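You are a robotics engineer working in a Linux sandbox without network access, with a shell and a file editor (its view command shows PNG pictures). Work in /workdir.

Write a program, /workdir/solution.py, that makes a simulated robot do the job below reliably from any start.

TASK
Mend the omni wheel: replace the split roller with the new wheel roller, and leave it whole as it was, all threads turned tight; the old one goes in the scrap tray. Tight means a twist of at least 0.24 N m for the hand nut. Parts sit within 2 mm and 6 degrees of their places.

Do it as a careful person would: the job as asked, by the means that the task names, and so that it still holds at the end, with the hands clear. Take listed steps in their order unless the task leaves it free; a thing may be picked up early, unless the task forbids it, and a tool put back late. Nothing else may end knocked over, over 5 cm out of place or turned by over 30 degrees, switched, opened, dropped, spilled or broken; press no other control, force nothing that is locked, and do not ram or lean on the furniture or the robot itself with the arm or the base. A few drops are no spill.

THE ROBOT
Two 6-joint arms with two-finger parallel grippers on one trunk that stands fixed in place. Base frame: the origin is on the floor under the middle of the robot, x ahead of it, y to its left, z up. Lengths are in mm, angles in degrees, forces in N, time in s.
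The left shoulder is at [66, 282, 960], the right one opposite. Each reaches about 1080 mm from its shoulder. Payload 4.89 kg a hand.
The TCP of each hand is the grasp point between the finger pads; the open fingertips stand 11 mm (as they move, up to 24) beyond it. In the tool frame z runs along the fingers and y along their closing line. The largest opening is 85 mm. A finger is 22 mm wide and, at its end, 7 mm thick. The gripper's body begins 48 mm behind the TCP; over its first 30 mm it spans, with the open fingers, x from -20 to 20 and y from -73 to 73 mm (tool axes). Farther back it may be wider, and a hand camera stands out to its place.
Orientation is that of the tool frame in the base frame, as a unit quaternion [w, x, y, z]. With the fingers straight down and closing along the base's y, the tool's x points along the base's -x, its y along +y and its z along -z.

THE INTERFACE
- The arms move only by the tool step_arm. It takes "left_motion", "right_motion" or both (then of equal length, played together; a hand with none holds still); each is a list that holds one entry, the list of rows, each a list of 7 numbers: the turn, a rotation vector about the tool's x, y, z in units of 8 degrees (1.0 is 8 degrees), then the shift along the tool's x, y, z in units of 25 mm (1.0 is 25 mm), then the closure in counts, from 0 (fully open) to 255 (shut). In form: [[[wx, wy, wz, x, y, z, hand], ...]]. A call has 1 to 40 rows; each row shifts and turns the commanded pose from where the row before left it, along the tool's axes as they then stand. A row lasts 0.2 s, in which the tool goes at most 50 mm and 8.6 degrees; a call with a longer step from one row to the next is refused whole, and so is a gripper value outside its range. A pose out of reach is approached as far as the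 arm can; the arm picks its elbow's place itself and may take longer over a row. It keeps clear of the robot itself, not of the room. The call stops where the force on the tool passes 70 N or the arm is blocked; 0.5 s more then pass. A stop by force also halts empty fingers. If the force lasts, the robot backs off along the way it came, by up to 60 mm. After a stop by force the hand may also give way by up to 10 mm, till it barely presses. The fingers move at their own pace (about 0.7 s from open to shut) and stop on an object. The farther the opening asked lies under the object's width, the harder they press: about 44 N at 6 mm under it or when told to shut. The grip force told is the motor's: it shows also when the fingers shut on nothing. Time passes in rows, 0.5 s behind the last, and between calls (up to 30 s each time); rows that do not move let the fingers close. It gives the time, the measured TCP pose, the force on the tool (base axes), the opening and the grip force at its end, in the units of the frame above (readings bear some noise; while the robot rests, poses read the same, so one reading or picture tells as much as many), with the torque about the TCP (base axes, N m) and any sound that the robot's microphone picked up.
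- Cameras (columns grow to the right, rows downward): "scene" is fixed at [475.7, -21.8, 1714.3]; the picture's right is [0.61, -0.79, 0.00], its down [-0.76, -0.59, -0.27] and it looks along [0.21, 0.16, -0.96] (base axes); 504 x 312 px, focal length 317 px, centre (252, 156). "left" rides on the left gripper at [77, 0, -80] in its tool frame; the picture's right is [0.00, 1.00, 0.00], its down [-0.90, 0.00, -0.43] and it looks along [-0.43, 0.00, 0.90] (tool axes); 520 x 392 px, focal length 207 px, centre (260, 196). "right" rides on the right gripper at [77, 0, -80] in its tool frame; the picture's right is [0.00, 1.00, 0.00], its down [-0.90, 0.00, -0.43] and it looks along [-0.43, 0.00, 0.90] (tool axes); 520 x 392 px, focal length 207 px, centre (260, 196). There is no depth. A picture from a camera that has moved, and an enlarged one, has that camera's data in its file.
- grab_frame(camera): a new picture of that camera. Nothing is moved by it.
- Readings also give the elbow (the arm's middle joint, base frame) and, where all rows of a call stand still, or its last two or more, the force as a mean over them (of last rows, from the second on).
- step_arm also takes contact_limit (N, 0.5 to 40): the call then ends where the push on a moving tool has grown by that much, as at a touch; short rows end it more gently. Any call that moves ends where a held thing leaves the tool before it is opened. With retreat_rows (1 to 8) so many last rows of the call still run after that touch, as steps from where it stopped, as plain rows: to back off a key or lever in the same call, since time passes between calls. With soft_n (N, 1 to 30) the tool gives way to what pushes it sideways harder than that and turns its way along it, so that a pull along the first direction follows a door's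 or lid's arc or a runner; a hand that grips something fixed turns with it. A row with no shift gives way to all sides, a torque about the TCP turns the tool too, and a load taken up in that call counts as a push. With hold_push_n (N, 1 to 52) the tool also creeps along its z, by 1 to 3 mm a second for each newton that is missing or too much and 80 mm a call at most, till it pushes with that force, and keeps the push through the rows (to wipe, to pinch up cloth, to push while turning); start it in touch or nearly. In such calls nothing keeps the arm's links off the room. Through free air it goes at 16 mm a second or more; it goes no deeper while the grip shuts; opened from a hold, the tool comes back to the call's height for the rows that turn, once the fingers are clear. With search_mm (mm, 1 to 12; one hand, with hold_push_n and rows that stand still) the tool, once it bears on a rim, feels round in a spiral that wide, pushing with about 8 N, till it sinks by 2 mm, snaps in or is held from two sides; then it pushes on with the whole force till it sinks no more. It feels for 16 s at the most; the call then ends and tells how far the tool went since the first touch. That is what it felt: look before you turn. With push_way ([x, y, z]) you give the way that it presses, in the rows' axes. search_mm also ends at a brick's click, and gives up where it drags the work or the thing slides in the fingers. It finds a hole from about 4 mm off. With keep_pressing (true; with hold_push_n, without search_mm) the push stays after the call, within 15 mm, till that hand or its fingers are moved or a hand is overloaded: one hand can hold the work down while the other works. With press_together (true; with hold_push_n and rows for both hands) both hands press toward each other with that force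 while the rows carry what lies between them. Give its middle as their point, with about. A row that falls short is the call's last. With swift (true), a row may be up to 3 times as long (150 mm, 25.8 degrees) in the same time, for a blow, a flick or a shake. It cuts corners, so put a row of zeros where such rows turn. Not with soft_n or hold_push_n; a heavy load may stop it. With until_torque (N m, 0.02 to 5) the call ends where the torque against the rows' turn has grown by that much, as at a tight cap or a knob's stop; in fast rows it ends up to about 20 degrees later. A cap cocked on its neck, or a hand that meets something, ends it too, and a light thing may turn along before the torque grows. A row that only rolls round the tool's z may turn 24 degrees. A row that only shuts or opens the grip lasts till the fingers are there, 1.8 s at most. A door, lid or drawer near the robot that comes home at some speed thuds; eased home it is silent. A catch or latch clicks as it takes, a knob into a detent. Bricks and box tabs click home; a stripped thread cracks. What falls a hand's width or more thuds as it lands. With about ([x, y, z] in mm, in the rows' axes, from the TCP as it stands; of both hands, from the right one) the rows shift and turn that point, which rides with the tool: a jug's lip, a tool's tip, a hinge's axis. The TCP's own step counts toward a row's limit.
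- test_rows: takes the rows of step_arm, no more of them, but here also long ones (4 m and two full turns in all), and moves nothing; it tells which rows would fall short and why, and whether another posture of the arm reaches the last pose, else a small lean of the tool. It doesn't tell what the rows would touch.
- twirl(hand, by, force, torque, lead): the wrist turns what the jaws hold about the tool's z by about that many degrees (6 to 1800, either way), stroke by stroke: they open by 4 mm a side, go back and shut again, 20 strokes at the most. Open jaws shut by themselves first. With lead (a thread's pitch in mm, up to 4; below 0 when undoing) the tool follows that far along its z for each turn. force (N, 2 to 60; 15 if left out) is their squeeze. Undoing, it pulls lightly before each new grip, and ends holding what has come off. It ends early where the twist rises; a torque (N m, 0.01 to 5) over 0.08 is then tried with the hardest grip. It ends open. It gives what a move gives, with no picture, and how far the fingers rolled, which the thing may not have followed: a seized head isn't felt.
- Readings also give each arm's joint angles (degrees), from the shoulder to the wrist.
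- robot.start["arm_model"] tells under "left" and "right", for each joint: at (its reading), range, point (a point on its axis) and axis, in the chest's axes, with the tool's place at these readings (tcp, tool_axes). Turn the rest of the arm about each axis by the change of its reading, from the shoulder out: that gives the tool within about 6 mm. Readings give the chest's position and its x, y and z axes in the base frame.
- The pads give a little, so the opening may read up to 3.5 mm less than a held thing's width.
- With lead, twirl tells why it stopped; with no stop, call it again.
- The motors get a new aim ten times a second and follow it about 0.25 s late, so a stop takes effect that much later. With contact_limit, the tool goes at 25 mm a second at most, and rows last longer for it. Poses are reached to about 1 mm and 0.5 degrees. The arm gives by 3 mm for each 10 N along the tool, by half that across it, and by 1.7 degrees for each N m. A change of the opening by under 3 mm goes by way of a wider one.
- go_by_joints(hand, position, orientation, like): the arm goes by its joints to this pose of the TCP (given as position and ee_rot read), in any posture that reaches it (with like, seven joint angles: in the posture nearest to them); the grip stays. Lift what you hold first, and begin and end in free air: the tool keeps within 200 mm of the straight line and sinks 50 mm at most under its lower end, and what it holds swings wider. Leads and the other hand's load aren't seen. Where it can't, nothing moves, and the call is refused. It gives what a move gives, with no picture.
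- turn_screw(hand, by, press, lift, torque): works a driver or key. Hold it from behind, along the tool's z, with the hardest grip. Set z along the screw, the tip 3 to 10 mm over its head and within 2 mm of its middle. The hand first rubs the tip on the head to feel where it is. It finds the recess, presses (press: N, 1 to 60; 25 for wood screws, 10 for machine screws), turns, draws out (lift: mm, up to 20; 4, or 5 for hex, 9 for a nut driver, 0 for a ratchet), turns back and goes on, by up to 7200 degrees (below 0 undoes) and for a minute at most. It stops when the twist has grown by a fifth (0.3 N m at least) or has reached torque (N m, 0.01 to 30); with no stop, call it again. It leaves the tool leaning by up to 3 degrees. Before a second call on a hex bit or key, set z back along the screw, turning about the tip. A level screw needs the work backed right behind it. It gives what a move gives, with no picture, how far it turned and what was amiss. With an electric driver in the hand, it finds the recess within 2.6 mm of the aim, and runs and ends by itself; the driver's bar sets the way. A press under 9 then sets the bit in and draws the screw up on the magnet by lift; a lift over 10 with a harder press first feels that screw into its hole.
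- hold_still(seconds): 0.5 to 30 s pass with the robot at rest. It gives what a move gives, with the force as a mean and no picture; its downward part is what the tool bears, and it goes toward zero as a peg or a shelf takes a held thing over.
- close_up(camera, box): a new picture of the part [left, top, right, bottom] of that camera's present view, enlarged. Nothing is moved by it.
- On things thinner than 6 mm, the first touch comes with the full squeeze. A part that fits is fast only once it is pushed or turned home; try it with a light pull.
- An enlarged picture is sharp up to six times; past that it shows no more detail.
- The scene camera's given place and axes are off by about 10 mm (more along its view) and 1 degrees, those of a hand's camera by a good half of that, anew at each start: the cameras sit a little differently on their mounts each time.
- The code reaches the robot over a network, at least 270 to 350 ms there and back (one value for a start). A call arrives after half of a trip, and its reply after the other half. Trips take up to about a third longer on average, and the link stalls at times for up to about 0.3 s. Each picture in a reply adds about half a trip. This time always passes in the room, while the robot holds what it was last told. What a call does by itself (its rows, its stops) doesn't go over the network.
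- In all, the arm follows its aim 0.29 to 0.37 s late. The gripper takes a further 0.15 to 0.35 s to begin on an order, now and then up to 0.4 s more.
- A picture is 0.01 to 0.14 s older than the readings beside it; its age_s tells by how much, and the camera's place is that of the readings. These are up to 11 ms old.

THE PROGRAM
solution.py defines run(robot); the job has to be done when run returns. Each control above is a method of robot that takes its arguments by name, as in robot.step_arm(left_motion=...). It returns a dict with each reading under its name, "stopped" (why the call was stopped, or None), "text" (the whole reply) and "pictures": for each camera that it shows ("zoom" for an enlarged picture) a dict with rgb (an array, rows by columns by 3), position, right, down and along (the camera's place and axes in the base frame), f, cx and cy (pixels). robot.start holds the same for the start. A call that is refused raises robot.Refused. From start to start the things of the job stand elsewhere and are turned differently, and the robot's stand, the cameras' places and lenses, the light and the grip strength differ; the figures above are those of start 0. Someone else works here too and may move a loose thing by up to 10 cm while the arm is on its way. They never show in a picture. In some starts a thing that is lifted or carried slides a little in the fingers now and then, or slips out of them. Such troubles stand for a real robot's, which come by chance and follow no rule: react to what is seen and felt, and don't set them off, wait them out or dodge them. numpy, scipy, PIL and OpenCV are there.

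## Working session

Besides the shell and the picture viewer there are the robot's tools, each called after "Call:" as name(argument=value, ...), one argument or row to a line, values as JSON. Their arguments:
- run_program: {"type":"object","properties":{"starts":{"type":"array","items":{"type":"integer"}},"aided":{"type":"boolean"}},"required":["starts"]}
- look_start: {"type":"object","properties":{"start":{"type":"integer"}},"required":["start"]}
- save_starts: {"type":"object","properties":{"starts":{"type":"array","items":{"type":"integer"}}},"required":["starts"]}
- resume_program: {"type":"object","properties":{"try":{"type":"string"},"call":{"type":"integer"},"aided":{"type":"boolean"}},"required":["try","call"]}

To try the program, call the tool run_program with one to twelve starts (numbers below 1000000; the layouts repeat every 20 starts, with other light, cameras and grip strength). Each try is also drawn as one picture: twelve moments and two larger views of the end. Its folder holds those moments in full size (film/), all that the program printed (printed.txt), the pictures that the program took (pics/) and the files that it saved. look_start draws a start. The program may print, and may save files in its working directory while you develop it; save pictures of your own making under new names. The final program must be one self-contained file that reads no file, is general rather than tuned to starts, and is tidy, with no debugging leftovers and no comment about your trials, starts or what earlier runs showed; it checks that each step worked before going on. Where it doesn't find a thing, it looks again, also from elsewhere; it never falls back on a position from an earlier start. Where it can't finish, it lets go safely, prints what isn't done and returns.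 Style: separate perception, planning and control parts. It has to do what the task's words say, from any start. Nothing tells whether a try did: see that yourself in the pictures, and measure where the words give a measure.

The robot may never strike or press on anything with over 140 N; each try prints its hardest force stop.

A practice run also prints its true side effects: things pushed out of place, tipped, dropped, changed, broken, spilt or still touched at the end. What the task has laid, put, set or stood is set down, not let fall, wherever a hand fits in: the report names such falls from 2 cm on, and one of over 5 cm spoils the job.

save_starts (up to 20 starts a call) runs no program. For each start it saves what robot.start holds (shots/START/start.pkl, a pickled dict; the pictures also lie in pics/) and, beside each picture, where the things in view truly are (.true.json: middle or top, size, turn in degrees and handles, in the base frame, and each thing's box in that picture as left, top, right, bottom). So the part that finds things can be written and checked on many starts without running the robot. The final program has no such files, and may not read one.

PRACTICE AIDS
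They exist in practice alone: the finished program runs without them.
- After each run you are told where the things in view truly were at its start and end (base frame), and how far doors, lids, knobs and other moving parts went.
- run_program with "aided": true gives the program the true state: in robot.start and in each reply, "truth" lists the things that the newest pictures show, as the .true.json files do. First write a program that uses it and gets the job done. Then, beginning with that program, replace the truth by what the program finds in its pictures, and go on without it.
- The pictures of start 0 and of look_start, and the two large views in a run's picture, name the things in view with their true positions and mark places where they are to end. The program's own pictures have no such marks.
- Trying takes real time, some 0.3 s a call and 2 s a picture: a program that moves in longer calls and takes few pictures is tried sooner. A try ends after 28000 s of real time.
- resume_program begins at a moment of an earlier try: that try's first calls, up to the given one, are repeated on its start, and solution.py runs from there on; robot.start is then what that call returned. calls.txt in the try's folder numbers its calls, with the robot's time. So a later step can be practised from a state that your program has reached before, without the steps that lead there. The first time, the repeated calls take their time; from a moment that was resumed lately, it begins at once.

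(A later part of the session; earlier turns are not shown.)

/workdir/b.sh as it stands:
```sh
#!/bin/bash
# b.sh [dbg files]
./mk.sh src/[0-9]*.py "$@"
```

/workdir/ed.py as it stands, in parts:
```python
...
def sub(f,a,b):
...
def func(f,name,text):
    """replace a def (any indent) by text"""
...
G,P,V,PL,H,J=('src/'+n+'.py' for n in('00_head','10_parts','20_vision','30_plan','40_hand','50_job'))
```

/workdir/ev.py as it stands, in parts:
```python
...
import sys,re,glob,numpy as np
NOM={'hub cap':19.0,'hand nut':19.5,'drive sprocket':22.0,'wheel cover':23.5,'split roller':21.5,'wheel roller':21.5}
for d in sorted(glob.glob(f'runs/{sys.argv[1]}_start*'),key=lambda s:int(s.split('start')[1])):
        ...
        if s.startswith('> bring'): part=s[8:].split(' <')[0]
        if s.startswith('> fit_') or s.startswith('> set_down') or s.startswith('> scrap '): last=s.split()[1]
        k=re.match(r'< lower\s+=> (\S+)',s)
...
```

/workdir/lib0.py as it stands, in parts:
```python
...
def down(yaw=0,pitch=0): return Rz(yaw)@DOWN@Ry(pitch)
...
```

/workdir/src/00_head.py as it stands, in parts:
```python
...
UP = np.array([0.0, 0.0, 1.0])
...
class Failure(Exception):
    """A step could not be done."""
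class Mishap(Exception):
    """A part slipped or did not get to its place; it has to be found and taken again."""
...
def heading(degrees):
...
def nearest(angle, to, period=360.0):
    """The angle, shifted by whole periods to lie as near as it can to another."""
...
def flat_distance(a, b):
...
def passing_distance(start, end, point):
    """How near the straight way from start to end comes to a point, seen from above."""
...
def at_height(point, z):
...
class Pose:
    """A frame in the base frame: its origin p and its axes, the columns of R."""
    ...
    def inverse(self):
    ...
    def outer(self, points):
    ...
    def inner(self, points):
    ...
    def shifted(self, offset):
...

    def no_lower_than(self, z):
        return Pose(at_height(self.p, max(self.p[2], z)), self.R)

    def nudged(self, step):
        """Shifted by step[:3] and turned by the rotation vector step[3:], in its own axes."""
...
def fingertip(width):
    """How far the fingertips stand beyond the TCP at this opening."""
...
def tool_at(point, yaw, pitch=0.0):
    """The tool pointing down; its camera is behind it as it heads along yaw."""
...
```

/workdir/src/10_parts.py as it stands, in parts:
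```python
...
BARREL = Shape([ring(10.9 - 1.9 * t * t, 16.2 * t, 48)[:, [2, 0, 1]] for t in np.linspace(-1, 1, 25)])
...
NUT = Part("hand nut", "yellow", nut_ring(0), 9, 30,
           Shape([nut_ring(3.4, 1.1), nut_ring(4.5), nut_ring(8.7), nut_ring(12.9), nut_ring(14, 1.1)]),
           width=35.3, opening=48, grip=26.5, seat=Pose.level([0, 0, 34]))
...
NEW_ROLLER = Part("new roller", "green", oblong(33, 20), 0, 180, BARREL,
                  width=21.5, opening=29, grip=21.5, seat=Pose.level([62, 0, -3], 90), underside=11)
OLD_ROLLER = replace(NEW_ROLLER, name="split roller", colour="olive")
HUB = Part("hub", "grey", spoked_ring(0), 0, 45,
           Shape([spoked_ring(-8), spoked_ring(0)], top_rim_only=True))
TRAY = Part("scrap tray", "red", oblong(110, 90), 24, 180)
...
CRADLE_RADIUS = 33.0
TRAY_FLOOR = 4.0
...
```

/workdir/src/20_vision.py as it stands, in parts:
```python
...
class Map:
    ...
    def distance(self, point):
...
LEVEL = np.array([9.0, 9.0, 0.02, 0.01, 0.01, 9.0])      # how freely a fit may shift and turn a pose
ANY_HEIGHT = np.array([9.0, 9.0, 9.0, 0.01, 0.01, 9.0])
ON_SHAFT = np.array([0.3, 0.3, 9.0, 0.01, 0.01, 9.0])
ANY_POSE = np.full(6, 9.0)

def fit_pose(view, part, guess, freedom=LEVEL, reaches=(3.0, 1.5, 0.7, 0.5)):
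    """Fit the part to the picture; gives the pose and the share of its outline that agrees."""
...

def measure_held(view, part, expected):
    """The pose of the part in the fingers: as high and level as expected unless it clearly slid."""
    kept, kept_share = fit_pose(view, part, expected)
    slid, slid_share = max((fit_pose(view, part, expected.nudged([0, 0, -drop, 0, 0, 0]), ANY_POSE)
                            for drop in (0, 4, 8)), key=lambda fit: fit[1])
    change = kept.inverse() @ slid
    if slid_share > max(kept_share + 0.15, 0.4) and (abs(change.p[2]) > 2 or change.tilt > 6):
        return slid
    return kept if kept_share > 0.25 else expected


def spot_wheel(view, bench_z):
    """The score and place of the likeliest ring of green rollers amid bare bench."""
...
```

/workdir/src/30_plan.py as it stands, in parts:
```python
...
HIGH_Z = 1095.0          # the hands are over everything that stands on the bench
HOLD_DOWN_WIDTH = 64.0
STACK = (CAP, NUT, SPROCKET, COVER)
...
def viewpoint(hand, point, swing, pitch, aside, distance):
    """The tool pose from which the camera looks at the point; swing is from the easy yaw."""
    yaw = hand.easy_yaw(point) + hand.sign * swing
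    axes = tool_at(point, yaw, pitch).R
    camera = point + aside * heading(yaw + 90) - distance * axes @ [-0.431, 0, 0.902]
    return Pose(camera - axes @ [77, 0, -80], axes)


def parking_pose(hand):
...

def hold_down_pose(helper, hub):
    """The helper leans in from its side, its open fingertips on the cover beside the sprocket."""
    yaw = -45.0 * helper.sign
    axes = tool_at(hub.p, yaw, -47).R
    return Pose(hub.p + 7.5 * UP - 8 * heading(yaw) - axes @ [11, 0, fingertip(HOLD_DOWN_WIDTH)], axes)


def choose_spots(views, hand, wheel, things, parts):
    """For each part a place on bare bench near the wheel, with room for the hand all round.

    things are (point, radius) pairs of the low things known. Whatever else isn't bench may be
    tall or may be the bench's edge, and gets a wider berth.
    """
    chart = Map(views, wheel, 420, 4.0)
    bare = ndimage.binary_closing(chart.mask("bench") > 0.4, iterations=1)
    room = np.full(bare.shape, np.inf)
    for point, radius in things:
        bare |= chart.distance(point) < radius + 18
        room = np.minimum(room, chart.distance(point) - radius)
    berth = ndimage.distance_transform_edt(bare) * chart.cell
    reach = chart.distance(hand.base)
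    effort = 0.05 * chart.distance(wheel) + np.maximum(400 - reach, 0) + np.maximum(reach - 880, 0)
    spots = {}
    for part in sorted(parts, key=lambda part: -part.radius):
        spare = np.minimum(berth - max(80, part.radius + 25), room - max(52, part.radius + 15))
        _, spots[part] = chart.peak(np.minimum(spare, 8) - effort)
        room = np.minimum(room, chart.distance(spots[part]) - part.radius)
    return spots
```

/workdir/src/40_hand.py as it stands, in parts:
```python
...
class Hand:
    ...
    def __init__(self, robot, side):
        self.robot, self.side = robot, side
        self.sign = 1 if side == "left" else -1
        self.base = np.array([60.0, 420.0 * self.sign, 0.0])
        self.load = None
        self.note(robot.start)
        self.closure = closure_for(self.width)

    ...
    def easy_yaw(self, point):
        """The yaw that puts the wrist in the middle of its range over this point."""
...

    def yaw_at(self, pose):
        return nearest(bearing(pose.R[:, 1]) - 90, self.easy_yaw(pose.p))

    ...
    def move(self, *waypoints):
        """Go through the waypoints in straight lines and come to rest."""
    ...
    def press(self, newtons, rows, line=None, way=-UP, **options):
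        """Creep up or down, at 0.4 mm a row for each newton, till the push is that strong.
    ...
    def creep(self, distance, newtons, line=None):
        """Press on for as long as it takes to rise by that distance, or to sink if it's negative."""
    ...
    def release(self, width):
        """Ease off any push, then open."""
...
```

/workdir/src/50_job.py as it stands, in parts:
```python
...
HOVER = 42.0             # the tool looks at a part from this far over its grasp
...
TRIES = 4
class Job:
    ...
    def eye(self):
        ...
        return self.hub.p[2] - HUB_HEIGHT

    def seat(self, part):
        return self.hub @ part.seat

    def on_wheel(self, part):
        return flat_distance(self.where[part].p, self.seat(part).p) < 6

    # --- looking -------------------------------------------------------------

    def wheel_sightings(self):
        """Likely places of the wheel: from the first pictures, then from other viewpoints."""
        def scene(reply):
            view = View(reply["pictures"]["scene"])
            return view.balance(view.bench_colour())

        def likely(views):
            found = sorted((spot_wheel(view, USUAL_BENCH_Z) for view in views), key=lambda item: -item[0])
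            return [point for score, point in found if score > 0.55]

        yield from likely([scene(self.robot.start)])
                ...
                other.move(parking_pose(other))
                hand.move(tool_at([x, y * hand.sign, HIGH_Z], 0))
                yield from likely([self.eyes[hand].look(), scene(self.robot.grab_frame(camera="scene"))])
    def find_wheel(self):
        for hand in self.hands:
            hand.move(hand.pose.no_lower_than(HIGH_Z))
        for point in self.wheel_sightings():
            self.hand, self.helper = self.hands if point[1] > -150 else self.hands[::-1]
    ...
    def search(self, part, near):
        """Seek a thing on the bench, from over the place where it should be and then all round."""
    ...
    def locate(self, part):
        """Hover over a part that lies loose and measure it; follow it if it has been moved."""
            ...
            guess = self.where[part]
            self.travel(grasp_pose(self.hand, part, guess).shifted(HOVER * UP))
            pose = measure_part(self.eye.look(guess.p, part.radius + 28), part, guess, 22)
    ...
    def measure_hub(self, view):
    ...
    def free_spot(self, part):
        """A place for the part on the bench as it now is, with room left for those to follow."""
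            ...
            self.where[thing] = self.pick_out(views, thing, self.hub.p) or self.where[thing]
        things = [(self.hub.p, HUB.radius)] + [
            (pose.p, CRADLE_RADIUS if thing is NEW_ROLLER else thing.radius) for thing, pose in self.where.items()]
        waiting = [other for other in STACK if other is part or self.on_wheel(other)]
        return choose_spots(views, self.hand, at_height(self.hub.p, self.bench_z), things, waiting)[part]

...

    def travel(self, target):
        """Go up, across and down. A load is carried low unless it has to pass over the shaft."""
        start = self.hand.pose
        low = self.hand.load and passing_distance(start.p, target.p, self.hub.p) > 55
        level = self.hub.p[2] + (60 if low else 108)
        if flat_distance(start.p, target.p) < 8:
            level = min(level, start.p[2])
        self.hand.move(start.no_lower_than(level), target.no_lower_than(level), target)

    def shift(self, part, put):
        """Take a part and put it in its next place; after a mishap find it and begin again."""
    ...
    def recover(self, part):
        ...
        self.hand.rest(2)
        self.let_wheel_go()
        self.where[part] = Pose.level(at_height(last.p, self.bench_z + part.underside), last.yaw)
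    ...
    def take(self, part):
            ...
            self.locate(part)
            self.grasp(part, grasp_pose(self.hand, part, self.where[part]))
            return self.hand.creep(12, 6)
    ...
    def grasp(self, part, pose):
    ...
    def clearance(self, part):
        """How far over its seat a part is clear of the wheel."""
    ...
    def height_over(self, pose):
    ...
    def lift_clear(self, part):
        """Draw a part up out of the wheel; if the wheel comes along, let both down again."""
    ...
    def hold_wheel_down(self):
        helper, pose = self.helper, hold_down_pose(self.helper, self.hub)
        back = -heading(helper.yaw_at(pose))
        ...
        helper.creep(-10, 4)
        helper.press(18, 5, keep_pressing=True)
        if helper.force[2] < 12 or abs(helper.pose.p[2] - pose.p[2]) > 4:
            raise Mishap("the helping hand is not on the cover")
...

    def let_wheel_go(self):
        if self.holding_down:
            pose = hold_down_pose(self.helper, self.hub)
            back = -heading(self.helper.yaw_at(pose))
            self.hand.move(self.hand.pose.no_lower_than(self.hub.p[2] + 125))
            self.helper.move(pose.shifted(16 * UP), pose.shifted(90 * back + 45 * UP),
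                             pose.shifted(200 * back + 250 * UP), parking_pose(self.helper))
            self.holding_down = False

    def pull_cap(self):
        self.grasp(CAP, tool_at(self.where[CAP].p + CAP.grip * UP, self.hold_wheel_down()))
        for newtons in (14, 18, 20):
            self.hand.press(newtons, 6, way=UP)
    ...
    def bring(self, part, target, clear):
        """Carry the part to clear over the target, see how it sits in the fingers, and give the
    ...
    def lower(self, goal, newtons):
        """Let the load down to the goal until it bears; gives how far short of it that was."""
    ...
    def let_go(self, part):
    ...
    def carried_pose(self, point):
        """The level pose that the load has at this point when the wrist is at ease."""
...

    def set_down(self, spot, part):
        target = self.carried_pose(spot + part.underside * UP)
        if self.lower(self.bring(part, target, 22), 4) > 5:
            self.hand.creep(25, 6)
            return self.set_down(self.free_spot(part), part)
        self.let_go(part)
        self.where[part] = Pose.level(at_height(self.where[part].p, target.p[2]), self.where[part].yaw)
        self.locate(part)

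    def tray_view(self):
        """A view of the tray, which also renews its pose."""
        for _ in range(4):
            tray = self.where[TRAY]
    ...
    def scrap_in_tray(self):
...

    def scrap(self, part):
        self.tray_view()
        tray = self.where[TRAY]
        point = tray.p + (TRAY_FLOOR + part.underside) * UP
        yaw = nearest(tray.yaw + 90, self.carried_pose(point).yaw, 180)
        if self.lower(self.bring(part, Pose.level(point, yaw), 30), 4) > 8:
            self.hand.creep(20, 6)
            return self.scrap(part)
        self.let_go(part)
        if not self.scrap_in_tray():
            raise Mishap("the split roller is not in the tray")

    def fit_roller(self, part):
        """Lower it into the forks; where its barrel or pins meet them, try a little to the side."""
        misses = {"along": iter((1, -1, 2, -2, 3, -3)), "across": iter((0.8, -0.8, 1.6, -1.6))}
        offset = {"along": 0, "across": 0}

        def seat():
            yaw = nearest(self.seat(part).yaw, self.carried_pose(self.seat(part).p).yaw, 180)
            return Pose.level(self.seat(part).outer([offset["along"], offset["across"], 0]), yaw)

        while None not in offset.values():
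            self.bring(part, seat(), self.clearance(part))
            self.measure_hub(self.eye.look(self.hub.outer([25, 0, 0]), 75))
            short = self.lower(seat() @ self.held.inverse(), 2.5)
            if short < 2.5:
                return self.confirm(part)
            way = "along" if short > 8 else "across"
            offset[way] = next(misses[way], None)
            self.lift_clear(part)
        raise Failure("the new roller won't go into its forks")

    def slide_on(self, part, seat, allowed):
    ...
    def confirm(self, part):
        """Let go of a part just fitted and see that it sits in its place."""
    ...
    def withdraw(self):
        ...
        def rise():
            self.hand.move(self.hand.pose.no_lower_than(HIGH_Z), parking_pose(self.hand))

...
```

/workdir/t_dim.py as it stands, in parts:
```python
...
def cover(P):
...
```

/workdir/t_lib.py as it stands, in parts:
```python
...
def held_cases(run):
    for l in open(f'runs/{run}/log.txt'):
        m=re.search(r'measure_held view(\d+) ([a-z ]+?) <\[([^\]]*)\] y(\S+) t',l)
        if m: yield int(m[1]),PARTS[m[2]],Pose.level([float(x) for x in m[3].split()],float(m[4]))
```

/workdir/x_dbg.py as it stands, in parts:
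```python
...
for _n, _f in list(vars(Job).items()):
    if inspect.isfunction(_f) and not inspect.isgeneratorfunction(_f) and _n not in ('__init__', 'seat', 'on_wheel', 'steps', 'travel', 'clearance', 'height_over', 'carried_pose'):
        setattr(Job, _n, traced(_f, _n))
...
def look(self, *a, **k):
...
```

```bash
cd /workdir && cat > e1.py <<'E'
from ed import *
# reach
sub(H,"""        self.base = np.array([60.0, 420.0 * self.sign, 0.0])
""","""        self.base = np.add(robot.start["chest position"], robot.start["arm_model"][side]["point"][0])
""")
sub(H,"""    def yaw_at(self, pose):""",'''    def within_reach(self, pose):
        """The pose, drawn in toward the arm's base as far as the elbow needs to stay bent."""
        wrist = pose.outer([0, 0, -242]) - self.base
        farthest = np.hypot(np.sqrt(785 ** 2 - wrist[2] ** 2) + 100, 133)
        return pose.shifted(at_height(wrist, 0) * min(farthest / np.hypot(*wrist[:2]) - 1, 0))

    def raised(self, pose, z):
        """The pose, taken up to that height if it is lower."""
        return self.within_reach(Pose(at_height(pose.p, z), pose.R)) if z > pose.p[2] else pose

    def yaw_at(self, pose):''')
sub(G,"""    def no_lower_than(self, z):
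        return Pose(at_height(self.p, max(self.p[2], z)), self.R)

""","")
sub(PL,"    return Pose(camera - axes @ [77, 0, -80], axes)","    return hand.within_reach(Pose(camera - axes @ [77, 0, -80], axes))")
sub(J,"hand.move(hand.pose.no_lower_than(HIGH_Z))\n        for point","hand.move(hand.raised(hand.pose, HIGH_Z))\n        for point")
sub(J,"hand.move(tool_at([x, y * hand.sign, HIGH_Z], 0))","hand.move(hand.within_reach(tool_at([x, y * hand.sign, HIGH_Z], 0)))")
func(J,'travel','''
    def travel(self, target):
        """Go up, across and down. A load is carried low unless it has to pass over the shaft."""
        hand, start = self.hand, self.hand.pose
        if flat_distance(start.p, target.p) < 8:
            return hand.move(target)
        low = hand.load and passing_distance(start.p, target.p, self.hub.p) > 55
        level = max(self.hub.p[2] + (60 if low else 108), start.p[2], target.p[2])
        hand.move(hand.raised(start, level), hand.raised(target, level), target)
''')
sub(J,"self.hand.move(self.hand.pose.no_lower_than(HIGH_Z), parking_pose(self.hand))","self.hand.move(self.hand.raised(self.hand.pose, HIGH_Z), parking_pose(self.hand))")
# hold-down
sub(PL,"HOLD_DOWN_WIDTH = 64.0","HOLD_DOWN_WIDTH = 63.0")
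func(PL,'hold_down_pose','''
def hold_down_pose(helper, hub):
    """The helper leans in from its side, its fingertips on two opposite spokes of the cover."""
    yaw = nearest(hub.yaw + HUB.period / 2, -55.0 * helper.sign, HUB.period)
    axes = tool_at(hub.p, yaw, -47).R
    return Pose(hub.p + 7.5 * UP - heading(yaw) - axes @ [11, 0, fingertip(HOLD_DOWN_WIDTH)], axes)
''')
sub(J,"helper.press(18, 5, keep_pressing=True)\n        if helper.force[2] < 12","helper.press(15, 5, keep_pressing=True)\n        if helper.force[2] < 10")
func(J,'let_wheel_go','''
    def let_wheel_go(self):
        if self.holding_down:
            pose = hold_down_pose(self.helper, self.hub)
            back = -heading(self.helper.yaw_at(pose))
            self.hand.move(self.hand.raised(self.hand.pose, self.hub.p[2] + 125))
            self.helper.release(HOLD_DOWN_WIDTH + 12)
            self.helper.move(pose.shifted(16 * UP), pose.shifted(90 * back + 45 * UP),
                             pose.shifted(200 * back + 250 * UP), parking_pose(self.helper))
            self.holding_down = False
''')
sub(J,"for newtons in (14, 18, 20):","for newtons in (14, 16, 17):")
sub(PL,"np.maximum(reach - 880, 0)","0.15 * np.maximum(reach - 790, 0)")
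sub(PL,"    effort = 0.05 * chart.distance(wheel) + np.maximum(400 - reach, 0) + 0.15 * np.maximum(reach - 790, 0)\n",
"    effort = 0.05 * chart.distance(wheel) + np.interp(reach, [0, 400, 790, 870, 1300], [400, 0, 0, 10, 440])\n")
# roller
sub(P,"opening=29, grip=21.5","opening=29, grip=18.5")
sub(V,"ANY_POSE = np.full(6, 9.0)","NO_ROLL = np.array([9.0, 9.0, 9.0, 0.01, 9.0, 9.0])\nANY_POSE = np.full(6, 9.0)")
func(V,'measure_held','''
def measure_held(view, part, expected):
    """The pose of the part in the fingers: as high and level as expected unless it clearly slid."""
    slid = [expected.nudged([0, 0, height, 0, 0, 0]) for height in (0, 4, -4, -8)]
    pose, share = expected, 0.15
    for guesses, freedom, gain in (([expected], LEVEL, 0.1), (slid, ANY_HEIGHT, 0.1),
                                   (slid, NO_ROLL if part.shape is BARREL else ANY_POSE, 0.15)):
        fit = max((fit_pose(view, part, guess, freedom) for guess in guesses), key=lambda fit: fit[1])
        if fit[1] > share + gain:
            pose, share = fit
    return pose
''')
E
python e1.py && cat > t9.py <<'E'
exec(open('t_lib.py').read())
from multiprocessing import Pool
NAME={'hub cap':('hub cap',7.3),'hand nut':('hand nut',7),'sprocket':('drive sprocket',8),'cover':('wheel cover',9),'new roller':('wheel roller',0),'split roller':('split roller',0)}
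def one(run):
    out=[]
    for n,part,exp in list(held_cases(run)):
        v=V(run,n)
        fits=[fit_pose(v,part,exp)]
        slid=[expected for expected in (exp.nudged([0,0,h,0,0,0]) for h in (0,4,-4,-8))]
        for fr in (ANY_HEIGHT,NO_ROLL if part.shape is BARREL else ANY_POSE): fits.append(max((fit_pose(v,part,g,fr) for g in slid),key=lambda f:f[1]))
        got=measure_held(v,part,exp)
        nm,h=NAME[part.name]
        t=[t for t in v.truth if t['name']==nm and np.linalg.norm(np.array(t['centre'])-exp.p)<20]
        if not t: continue
        tr=v.tool.inner(np.array(t[0]['centre'])-h*UP)
        out.append((part.name,run,n,[round(f[1],2) for f in fits],v.tool.inner(exp.p)-tr,v.tool.inner(fits[0][0].p)-tr,v.tool.inner(fits[1][0].p)-tr,v.tool.inner(got.p)-tr,got.tilt))
    return out
runs=[d.split('/')[1] for d in sorted(glob.glob('runs/0[12][0-9]_start*')) if os.path.exists(d+'/log.txt')]
with Pool(6) as p: R=sum(p.map(one,runs),[])
for nm in NAME:
    r=[x for x in R if x[0]==nm]
    print(nm,len(r),'share',np.percentile([x[3][0] for x in r],[0,10,50]))
    for k,l in zip((4,5,6,7),('exp','lev','hgt','got')): print('  ',l,np.mean([x[k] for x in r],0),np.std([x[k] for x in r],0))
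    for x in r:
        if (np.linalg.norm(x[7]-x[5])>.1 and nm!='new roller') or x[8]>2: print('     ',x[1:4],x[5].round(1),x[7].round(1),round(x[8],1))
E
nproc; time python t9.py
```

```text
2
hub cap 34 share [0.61 0.66 0.76]
   exp [ 0.27 -0.07 -0.23] [0.43 0.48 0.57]
   lev [ 0.67  0.   -0.23] [0.41 0.35 0.57]
   hgt [0.05 0.   0.57] [0.62 0.34 0.77]
   got [ 0.67  0.   -0.23] [0.41 0.35 0.57]
hand nut 33 share [0.45 0.62 0.74]
   exp [ 0.11 -0.12 -0.48] [0.43 0.47 0.64]
   lev [ 0.14  0.09 -0.48] [0.52 0.34 0.64]
   hgt [ 0.01  0.08 -0.32] [0.4  0.34 0.59]
   got [ 0.06  0.07 -0.39] [0.47 0.34 0.63]
      ('018_start13', 23, [0.45, 0.82, 0.8]) [ 0.9 -0.1 -2.3] [-0.2 -0.3 -1.1] 0.0
      ('019_start7', 53, [0.62, 0.8, 0.82]) [ 0.3 -0.3 -0.9] [ 0.8 -0.4 -1.6] 0.0
      ('020_start22', 22, [0.59, 0.8, 0.83]) [ 0.6 -0.6 -0.3] [ 0.1 -0.5  0.5] 0.0
      ('020_start23', 22, [0.64, 0.8, 0.82]) [ 0.3  0.3 -1. ] [-0.2  0.3 -0.2] 0.0
      ('020_start24', 22, [0.45, 0.84, 0.86]) [ 1.2  0.7 -0.7] [-0.1  0.3  0.8] 0.0
      ('020_start32', 49, [0.67, 0.79, 0.78]) [-0.3  0.5 -0. ] [ 0.1  0.5 -0.5] 0.0
sprocket 33 share [0.49 0.55 0.59]
   exp [ 0.08  0.02 -0.32] [0.36 0.35 0.53]
   lev [-0.02 -0.02 -0.32] [0.31 0.32 0.53]
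   hgt [-0.29 -0.02  0.2 ] [0.35 0.33 0.53]
   got [-0.09 -0.03 -0.18] [0.35 0.32 0.55]
      ('018_start13', 28, [0.56, 0.71, 0.66]) [ 0.1  0.3 -1.4] [-0.5  0.2 -0.1] 0.0
      ('018_start6', 28, [0.54, 0.65, 0.63]) [ 0.3 -0.2 -0.1] [-0.4 -0.2  1.2] 0.0
      ('019_start8', 32, [0.6, 0.71, 0.76]) [-0.2 -0.2 -0.7] [-0.6 -0.2  0.2] 0.0
      ('019_start8', 54, [0.55, 0.67, 0.67]) [-0.4  0.6 -0.8] [-0.8  0.5  0.2] 0.0
cover 34 share [0.36 0.7  0.82]
   exp [ 0.11  0.1  -0.35] [0.46 0.33 0.51]
   lev [ 0.17  0.19 -0.34] [0.4  0.32 0.51]
   hgt [ 0.05  0.19 -0.1 ] [0.34 0.31 0.46]
   got [ 0.17  0.19 -0.34] [0.4  0.32 0.51]
      ('020_start32', 43, [0.36, 0.76, 0.77]) [-0.6 -0.3  0.2] [-0.6 -0.2  0.3] 0.0
new roller 32 share [0.38 0.44 0.59]
   exp [ 0.37 -0.03 -0.65] [0.48 0.46 0.75]
   lev [ 0.5   0.07 -0.65] [0.51 0.32 0.75]
   hgt [ 0.21  0.01 -0.17] [0.49 0.29 0.82]
   got [ 0.3   0.02 -0.29] [0.55 0.3  0.86]
split roller 18 share [0.3  0.58 0.74]
   exp [ 0.27 -0.06 -0.27] [0.45 0.32 0.42]
   lev [ 0.29 -0.07 -0.27] [0.39 0.32 0.42]
   hgt [ 0.3  -0.05 -0.34] [0.44 0.32 0.91]
   got [ 0.25 -0.07 -0.23] [0.39 0.32 0.42]
      ('018_start6', 37, [0.45, 0.74, 0.78]) [ 0.6 -0.4 -0.6] [ 0.  -0.4  0.2] 0.0
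real	1m15.056s
user	2m16.207s
sys	0m0.366s
```

```bash
cd /workdir && grep -n "view 43\|view43" -B14 -A12 runs/020_start32/log.txt | cut -c1-220 | sed -n 1,34p
```

```text
462- 212  514.4       . l11 g100  p=[744.7 132.5 814.5] y-12.3 F=[ 0.5  0.7 -0.6] Tz=0.01 w=51.8
463- 213  514.4       @ view 42 [744.99 131.71 740.  ] 98.65 TRUE wheel cover [745.0, 132.0, 749.0] y-128.0 t0
464- 213  514.4         < match_part (view42) cover [744.99 131.71 740.  ] 22 1.00 => (0.89, <[745.34 132.06 740.  ] y6.0 t0.0>) [0.3s]
465- 213  514.4       < measure_part view42 cover <[744.99 131.71 740.  ] y-173.1 t0.0> 22 => <[744.78 131.81 740.  ] y-173.1 t0.0> [0.3s]
466- 213  514.4     > grasp cover <[744.78 131.81 772.5 ] y167.5 t0.0>
467- 214  517.7       . l7 g100  p=[745.  131.9 814.6] y-12.7 F=[ 0.1 -0.5 -0.2] Tz=0.0 w=51.8
468- 215  520.5       . l9 g100 {'contact_limit': 5} p=[744.8 131.8 773.4] y-12.2 F=[0.6 0.2 0.6] Tz=-0.02 w=51.8
469- 216  521.7       . l1 g100 {'hold_push_n': 1} p=[744.9 131.7 772. ] y-12.7 F=[-0.1 -0.7 -0.2] Tz=-0.01 w=51.8
470- 217  523.9       . l1 g255  p=[744.7 131.8 772. ] y-12.7 F=[0.  0.1 0.7] Tz=-0.02 w=40.0
471- 218  526.5     . l8 g255 {'hold_push_n': 6, 'push_way': [0.0, 0.0, -1.0]} p=[744.6 132.  790.6] y-12.7 F=[ 1.  -0.1 -0.7] Tz=0.0 w=40.0
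472- 218  526.5   > fit_on_square cover
473- 218  526.5     > slide_on cover <[580.09 120.22 767.  ] y-178.0 t0.0> 2.50
474- 218  526.5       > bring cover <[580.09 120.22 767.  ] y-178.0 t0.0> 65.00
475- 219  530.3         . l14 g255  p=[579.4 119.7 863.8] y-17.6 F=[ 0.7  0.8 -1. ] Tz=-0.04 w=39.5
476: 220  530.3         @ view 43 [579.54 119.68 836.8 ] 84.65 HELD wheel cover intool [ 0.3  0.1 22.8] y-137.0 t0
477: 220  530.3         < measure_held view43 cover <[579.54 119.68 831.8 ] y-178.0 t0.1> => <[579.47 119.51 831.79] y-179.6 t0.1> [0.2s]
478- 220  530.3       < bring  => <[580.07 120.39 799.01] y164.0 t0.5> 
479- 220  530.3       > lower <[580.07 120.39 799.01] y164.0 t0.5> 6
480- 221  538.3         . l31 g255 {'hold_push_n': 6, 'push_way': [-0.0, -0.0, 1.0]} p=[579.5 120.4 809.5] y-16.1 F=[ 0.7 -0.1  0.9] Tz=0.0 w=39.5
481- 222  541.1         . l9 g255 {'hold_push_n': 6, 'push_way': [-0.0, -0.0, 1.0]} p=[579.8 120.4 803.6] y-15.9 F=[-2.9 -1.8  4.6] Tz=0.06 w=39.5
482- 222  541.1       < lower  => 4.59 
483- 223  548.3       . l10 g255 {'hold_push_n': 8, 'search_mm': 3} p=[579.7 119.7 798.9] y-16.3 F=[ 0.  -0.3  0.9] Tz=0.01 w=39.5 STOP the left tool went since the first touch: [0.0, -0.7, -4.5] stopped in row 10 (left 
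484- 223  548.3     < slide_on  => True 
485- 223  548.3     > confirm cover
486- 223  548.3       > let_go cover
487- 224  550.1         . l4 g255 {'hold_push_n': 1, 'push_way': [-0.0, -0.0, 1.0]} p=[579.7 119.7 798.9] y-16.3 F=[-1.2 -0.5 -0.2] Tz=0.02 w=39.5
488- 225  552.3         . l1 g100  p=[579.8 119.5 798.1] y-16.3 F=[ 0.6 -0.3 -0.4] Tz=-0.02 w=52.4
489- 225  552.3       > find_in_wheel cover
```

```bash
cd /workdir && for d in runs/0{18,19,20}_start*; do python - $d <<'E'
import sys,re
on=False;out=[];prev=''
for l in open(sys.argv[1]+'/log.txt'):
    if '> fit_roller' in l: on=True
    if '> shift cover fit' in l: on=False
    if on and '< lower' in l: out.append(l.split('=>')[1].strip()+' '+re.search(r'F=\[.*?\]',prev)[0])
    if on and '< find_in_wheel' in l: out.append(l.split('=>')[1].strip())
    if on and 'TRUE' in l: out.append(l[l.index('TRUE'):].strip()[:50])
    prev=l
if out: print(sys.argv[1][5:],' | '.join(out)[:200])
E
done
```

```text
018_start1 TRUE wheel roller [624.0, 13.0, 792.0] y92.0 t15 | TRUE wheel hub [686.0, 14.0, 789.0] y-133.0 t0 | -0.00 F=[0.4 0.2 2.7] | TRUE wheel hub [686.0, 14.0, 789.0] y-133.0 t0 | TRUE wheel roller [624.0, 1
018_start13 TRUE wheel roller [500.0, -282.0, 792.0] y-134.0 t | TRUE wheel roller [501.0, -281.0, 791.0] y-134.0 t | TRUE wheel hub [545.0, -325.0, 789.0] y-179.0 t0 | 11.25 F=[ 0.9 -0.6  2.4] | TRUE wheel rolle
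018_start6 TRUE wheel roller [485.0, 83.0, 793.0] y92.0 t15 | TRUE wheel hub [544.0, 85.0, 789.0] y-133.0 t0 | -0.11 F=[-0.4  0.5  3.5] | TRUE wheel hub [544.0, 85.0, 789.0] y-134.0 t0 | TRUE wheel roller [482.0
019_start11 -0.30 F=[-1.  -0.1  2.6] | TRUE wheel hub [651.0, 49.0, 789.0] y-134.0 t0 | TRUE wheel roller [589.0, 48.0, 764.0] y91.0 t15
019_start14 -0.00 F=[-1.1  0.2  2.5] | TRUE wheel hub [721.0, 49.0, 789.0] y-133.0 t0 | TRUE wheel roller [659.0, 48.0, 764.0] y92.0 t15
019_start5 -0.01 F=[-0.6 -0.6  2.4] | TRUE wheel hub [580.0, 49.0, 789.0] y-134.0 t0 | TRUE wheel roller [518.0, 48.0, 764.0] y91.0 t15
019_start7 -0.20 F=[-0.3  1.4  2.3] | TRUE wheel hub [615.0, 14.0, 789.0] y-133.0 t0 | TRUE wheel roller [553.0, 12.0, 764.0] y91.0 t15
019_start8 0.09 F=[1.3 2.1 2.9] | TRUE wheel hub [615.0, 85.0, 789.0] y-134.0 t0 | TRUE wheel roller [553.0, 83.0, 764.0] y91.0 t15
020_start22 3.09 F=[ 1.9 -0.4  1.4] | 0.09 F=[-1.3  0.6  2.5] | TRUE wheel hub [580.0, 49.0, 789.0] y-133.0 t0 | <[518.33  47.9  764.2 ] y-88.8 t0.0>
020_start23 -0.11 F=[-0.8  1.   2.3] | TRUE wheel hub [580.0, 49.0, 789.0] y-134.0 t0 | <[517.93  48.63 764.1 ] y-89.0 t0.0>
020_start24 4.00 F=[1.4 0.  1.8] | 4.20 F=[0.3 0.2 3.1] | 6.29 F=[0.5 3.2 1.5] | 10.94 F=[0.3 1.6 2.6] | 11.14 F=[-1.1  2.2  1.9] | 5.04 F=[-0.8 -0.4  1.7] | 5.84 F=[ 1.8 -0.3  1.9] | 17.00 F=[-8.9  0.2  3.2]
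020_start29 -0.30 F=[-0.3  0.7  2.5] | TRUE wheel hub [686.0, 85.0, 789.0] y-134.0 t0 | <[623.71  83.9  764.2 ] y-88.2 t0.0>
020_start30 -0.11 F=[-0.4 -0.4  1.9] | TRUE wheel hub [544.0, 85.0, 789.0] y-133.0 t0 | <[482.35  82.74 764.  ] y-88.4 t0.0>
020_start32 -0.00 F=[-0.5  0.4  2.5] | TRUE wheel hub [580.0, 120.0, 789.0] y-133.0 t0 | <[518.04 118.15 764.  ] y-88.0 t0.0>
020_start35 -0.20 F=[0.3 0.3 3.9] | TRUE wheel hub [615.0, 85.0, 789.0] y-133.0 t0 | <[553.09  82.56 764.  ] y-87.9 t0.0>
020_start37 0.20 F=[-1.4  0.3  2.5] | TRUE wheel hub [580.0, 49.0, 789.0] y-133.0 t0 | <[517.96  47.73 764.1 ] y-88.1 t0.0>
020_start38 2.62 F=[-1.6  2.8  2. ] | 10.32 F=[-0.2  1.7  3.2] | 10.52 F=[0.2 0.2 2.2] | 0.62 F=[-0.5  0.3  2.2] | TRUE wheel hub [686.0, 14.0, 789.0] y-133.0 t0 | <[624.42  12.6  764.2 ] y-88.3 t0.0>
020_start39 -0.00 F=[ 1.6 -0.2  2.2] | TRUE wheel hub [544.0, 85.0, 789.0] y-133.0 t0 | <[482.69  82.97 764.3 ] y-88.2 t0.0>
```

```bash
cd /workdir && cat > t10.py <<'E'
exec(open('t_lib.py').read())
for run in ('020_start24','019_start5','020_start38'):
    vs=[V(run,int(f[-7:-4])) for f in sorted(glob.glob(f'runs/{run}/v0*.pkl'))]
    rel=[v.tool.inverse()@v.told for v in vs]
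    D=np.vstack([np.hstack([v.tool.R,np.eye(3)[:,:2]]) for v in vs]); g=np.concatenate([v.told.p-v.tool.p for v in vs])
    x=np.linalg.lstsq(D,g,rcond=None)[0]; res=(g-D@x).reshape(-1,3)
    R0=Rotation.from_matrix([r.R for r in rel]).mean().as_matrix()
    rr=np.array([Rotation.from_matrix(r.R@R0.T).as_rotvec(degrees=True) for r in rel])
    print(run,x,'std',res.std(0),'max',abs(res).max(0),'rot std',rr.std(0))
    for n,part,exp in held_cases(run): print('   ',n,part.name,res[n-1],rr[n-1])
E
python t10.py
```

```text
020_start24 [ 76.93   0.03 -80.1    0.8   -0.48] std [0.16 0.15 0.21] max [0.38 0.35 0.49] rot std [0.05 0.05 0.05]
    17 hub cap [ 0.02 -0.17  0.04] [ 0.02 -0.14  0.01]
    22 hand nut [-0.23  0.26 -0.37] [ 0.01 -0.06 -0.07]
    27 sprocket [-0.04 -0.08  0.01] [-0.06  0.04  0.05]
    32 cover [-0.31  0.01 -0.24] [-0.04 -0.05 -0.  ]
    36 split roller [-0.04  0.02 -0.07] [ 0.03  0.03 -0.01]
    39 new roller [-0.1  -0.01  0.09] [-0.08  0.06  0.02]
    41 new roller [-0.01 -0.19 -0.27] [-0.11  0.   -0.02]
    43 new roller [0.19 0.06 0.49] [-0.06  0.05 -0.04]
    45 new roller [-0.25 -0.03  0.29] [-0.08  0.06  0.04]
    46 new roller [-0.11 -0.04  0.02] [ 0.02  0.05 -0.03]
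    48 new roller [ 0.1   0.17 -0.09] [ 0.06 -0.08  0.11]
    50 new roller [-0.26 -0.26  0.18] [ 0.01  0.06 -0.03]
    52 new roller [0.13 0.09 0.09] [0.05 0.03 0.05]
019_start5 [ 76.93   0.04 -80.06  -0.03  -1.05] std [0.16 0.21 0.17] max [0.41 0.53 0.38] rot std [0.06 0.06 0.05]
    17 hub cap [ 0.02 -0.2   0.38] [-0.11  0.05  0.  ]
    23 hand nut [-0.08  0.24  0.23] [ 0.07 -0.   -0.01]
    28 sprocket [ 0.05 -0.07  0.1 ] [-0.01  0.03  0.04]
    33 cover [-0.36 -0.   -0.11] [-0.06  0.12 -0.  ]
    37 split roller [-0.09 -0.13  0.05] [-0.06  0.1  -0.03]
    40 new roller [ 0.41  0.21 -0.08] [0.05 0.04 0.09]
    45 cover [ 0.01 -0.07 -0.09] [ 0.04 -0.01  0.03]
    49 sprocket [ 0.16 -0.09  0.11] [-0.05  0.08 -0.05]
    53 hand nut [ 0.14 -0.07  0.04] [-0.03 -0.06 -0.  ]
    57 hub cap [-0.31  0.09  0.04] [-0.01 -0.05 -0.05]
020_start38 [ 76.95  -0.01 -80.08   0.11   0.97] std [0.18 0.14 0.18] max [0.43 0.3  0.41] rot std [0.04 0.05 0.04]
    17 hub cap [-0.03  0.08 -0.2 ] [-0.04 -0.08 -0.02]
    22 hand nut [ 0.21  0.13 -0.37] [-0.04 -0.03  0.02]
    27 sprocket [ 0.03 -0.08  0.12] [ 0.11 -0.02 -0.01]
    32 cover [-0.09 -0.01 -0.12] [ 0.07 -0.    0.02]
    36 split roller [0.26 0.15 0.35] [-0.02  0.08  0.01]
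    39 new roller [ 0.41  0.06 -0.15] [-0.03  0.01  0.05]
    40 new roller [ 0.28  0.09 -0.14] [ 0.01  0.02 -0.02]
    42 new roller [-0.05  0.08 -0.03] [-0.01 -0.    0.06]
    44 new roller [ 0.01 -0.16  0.31] [-0.02  0.03  0.03]
    46 new roller [0.01 0.04 0.01] [-0.02  0.04  0.06]
    50 cover [ 0.1  -0.03 -0.08] [-0.02 -0.01 -0.02]
    53 sprocket [-0.09 -0.14 -0.03] [-0.   -0.06 -0.08]
    56 hand nut [-0.07 -0.16 -0.27] [-0.   -0.07 -0.02]
    59 hub cap [ 0.23  0.2  -0.22] [-0.01  0.01  0.06]
```

```bash
cd /workdir && cat > e2.py <<'E'
from ed import *
sub(V,"    slid = [expected.nudged([0, 0, height, 0, 0, 0]) for height in (0, 4, -4, -8)]\n",
"""    slid = [expected.nudged([0, 0, height, 0, 0, yaw])
            for height, yaw in ((0, 0), (4, 0), (-4, 0), (-8, 0), (0, 5), (0, -5))]
""")
func(J,'fit_roller','''
    def fit_roller(self, part):
        """Lower it between the forks, giving way as its pins find the notches. Where its barrel
        meets a fork, try a little further along."""
        def seat(offset):
            yaw = nearest(self.seat(part).yaw, self.carried_pose(self.seat(part).p).yaw, 180)
            return Pose.level(self.seat(part).outer([offset, 0, 0]), yaw)

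        for offset in (0, 1, -1, 0, 2, -2, 3, -3):
            self.bring(part, seat(offset), self.clearance(part))
            self.measure_hub(self.eye.look(self.hub.outer([25, 0, 0]), 75))
            self.lower(seat(offset) @ self.held.inverse(), 2.5)
            for _ in range(3):
                if 1.5 < self.height_over(seat(offset)) < 8:
                    self.hand.press(3.5, 4)
            if self.height_over(seat(offset)) < 7:
                return self.confirm(part)
            self.lift_clear(part)
        raise Failure("the new roller won't go into its forks")
''')
func(J,'set_down','''
    def set_down(self, spot, part):
        for _ in range(TRIES):
            target = self.carried_pose(spot + part.underside * UP)
            if self.lower(self.bring(part, target, 22), 4) < 5:
                self.let_go(part)
                self.where[part] = Pose.level(at_height(self.where[part].p, target.p[2]), self.where[part].yaw)
                return self.locate(part)
            self.hand.creep(25, 6)
            spot = self.free_spot(part)
        raise Failure(f"there is no free place for the {part.name}")
''')
func(J,'scrap','''
    def scrap(self, part):
        for _ in range(TRIES):
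            self.tray_view()
            tray = self.where[TRAY]
            point = tray.p + (TRAY_FLOOR + part.underside) * UP
            yaw = nearest(tray.yaw + 90, self.carried_pose(point).yaw, 180)
            if self.lower(self.bring(part, Pose.level(point, yaw), 30), 4) < 8:
                self.let_go(part)
                if self.scrap_in_tray():
                    return
                raise Mishap("the split roller is not in the tray")
            self.hand.creep(20, 6)
        raise Failure("something is in the way in the scrap tray")
''')
func(PL,'grasp_pose','''
def grasp_pose(hand, part, pose, things=()):
    """Where the tool takes the part: a roller across its barrel, the nut by two lobes a side.

    Where the yaw is free, it keeps the fingers off the things, (point, radius) pairs.
    """
    def room(yaw):
        fingers = [pose.p + side * (part.opening / 2 + 7) * heading(yaw + 90) for side in (1, -1)]
        return min([24] + [flat_distance(finger, point) - radius for finger in fingers for point, radius in things])

    yaw = hand.easy_yaw(pose.p)
    if part.shape is BARREL:
        return tool_at(pose.p + part.grip * UP, nearest(pose.yaw, yaw, 180))
    if part is NUT:
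        yaw = nearest(pose.yaw + NUT.period / 2, yaw, NUT.period)
    return tool_at(pose.p + part.grip * UP, max(yaw + np.array([0, 30, -30, 60, -60, 90]), key=room))
''')
sub(J,"""    # --- looking ---""","""    def things(self, but=None):
        \"\"\"The middle and the radius of each thing known.\"\"\"
        return [(self.hub.p, HUB.radius)] + [(pose.p, CRADLE_RADIUS if part is NEW_ROLLER else part.radius)
                                             for part, pose in self.where.items() if part is not but]

    def loose_grasp(self, part):
        return grasp_pose(self.hand, part, self.where[part], self.things(but=part))

    # --- looking ---""")
sub(J,"self.travel(grasp_pose(self.hand, part, guess).shifted(HOVER * UP))","self.travel(self.loose_grasp(part).shifted(HOVER * UP))")
sub(J,"self.grasp(part, grasp_pose(self.hand, part, self.where[part]))","self.grasp(part, self.loose_grasp(part))")
sub(J,"""        things = [(self.hub.p, HUB.radius)] + [
            (pose.p, CRADLE_RADIUS if thing is NEW_ROLLER else thing.radius) for thing, pose in self.where.items()]
""","")
sub(J,"at_height(self.hub.p, self.bench_z), things, waiting)[part]","at_height(self.hub.p, self.bench_z), self.things(), waiting)[part]")
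sub('x_dbg.py',"'carried_pose')","'carried_pose', 'things', 'loose_grasp')")
sub('ev.py',"'split roller':21.5,'wheel roller':21.5","'split roller':18.5,'wheel roller':18.5")
E
python e2.py && ./b.sh x_dbg.py && python lint.py; cat mock.py | head -30
```

```text
1446 solution.py
undefined set()
unused {'TRUE_NAME', '_', '__matmul__', '__getattr__', '__init__'}
no such attr set()
longest line 230
import pickle,sys,glob,json,os,runpy,numpy as np
from scipy.spatial.transform import Rotation as R
class Mock:
    class Refused(Exception): pass
    def __init__(s,k):
        s.start=pickle.load(open(f'/workdir/shots/{k}/start.pkl','rb')); s.o=dict(s.start)
        d=json.load(open(glob.glob(f'/workdir/shots/{k}/pics/*scene*.true.json')[0])); d=d if isinstance(d,list) else d['things']
        s.start['truth']=d; s.n=0
    def step_arm(s,left_motion=None,right_motion=None,**k):
        s.n+=1
        for side,m in(('left',left_motion),('right',right_motion)):
            if m is None: continue
            assert 1<=len(m[0])<=40
            q=s.o[side+'_ee_rot']; r=R.from_quat([*q[1:],q[0]]); p=np.array(s.o[side+'_position'])
            for row in m[0]:
                row=np.array(row); a=np.linalg.norm(row[:3])*8
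                assert np.linalg.norm(row[3:6])*25<=50 and (a<=8.6 or (a<=24.001 and abs(row[:2]).max()==0)),row
                p=p+r.apply(row[3:6]*25); r=r*R.from_rotvec(row[:3]*8,degrees=True); s.o['time']+=.2
                s.o[side+'_width']=85.2-row[6]/3
            q=r.as_quat(); s.o[side+'_ee_rot']=[q[3],*q[:3]]; s.o[side+'_position']=list(p)
        s.o['time']+=1; s.o['text']=''; return dict(s.o)
    def grab_frame(s,camera): return {'pictures':{camera:s.start['pictures'][camera]}}
    def close_up(s,camera,box): return s.grab_frame(camera)
os.makedirs('/tmp/mock',exist_ok=True); os.chdir('/tmp/mock')
m=Mock(int(sys.argv[1])); runpy.run_path('/workdir/solution.py')['run'](m); print('calls',m.n,'time',m.o['time'])
```

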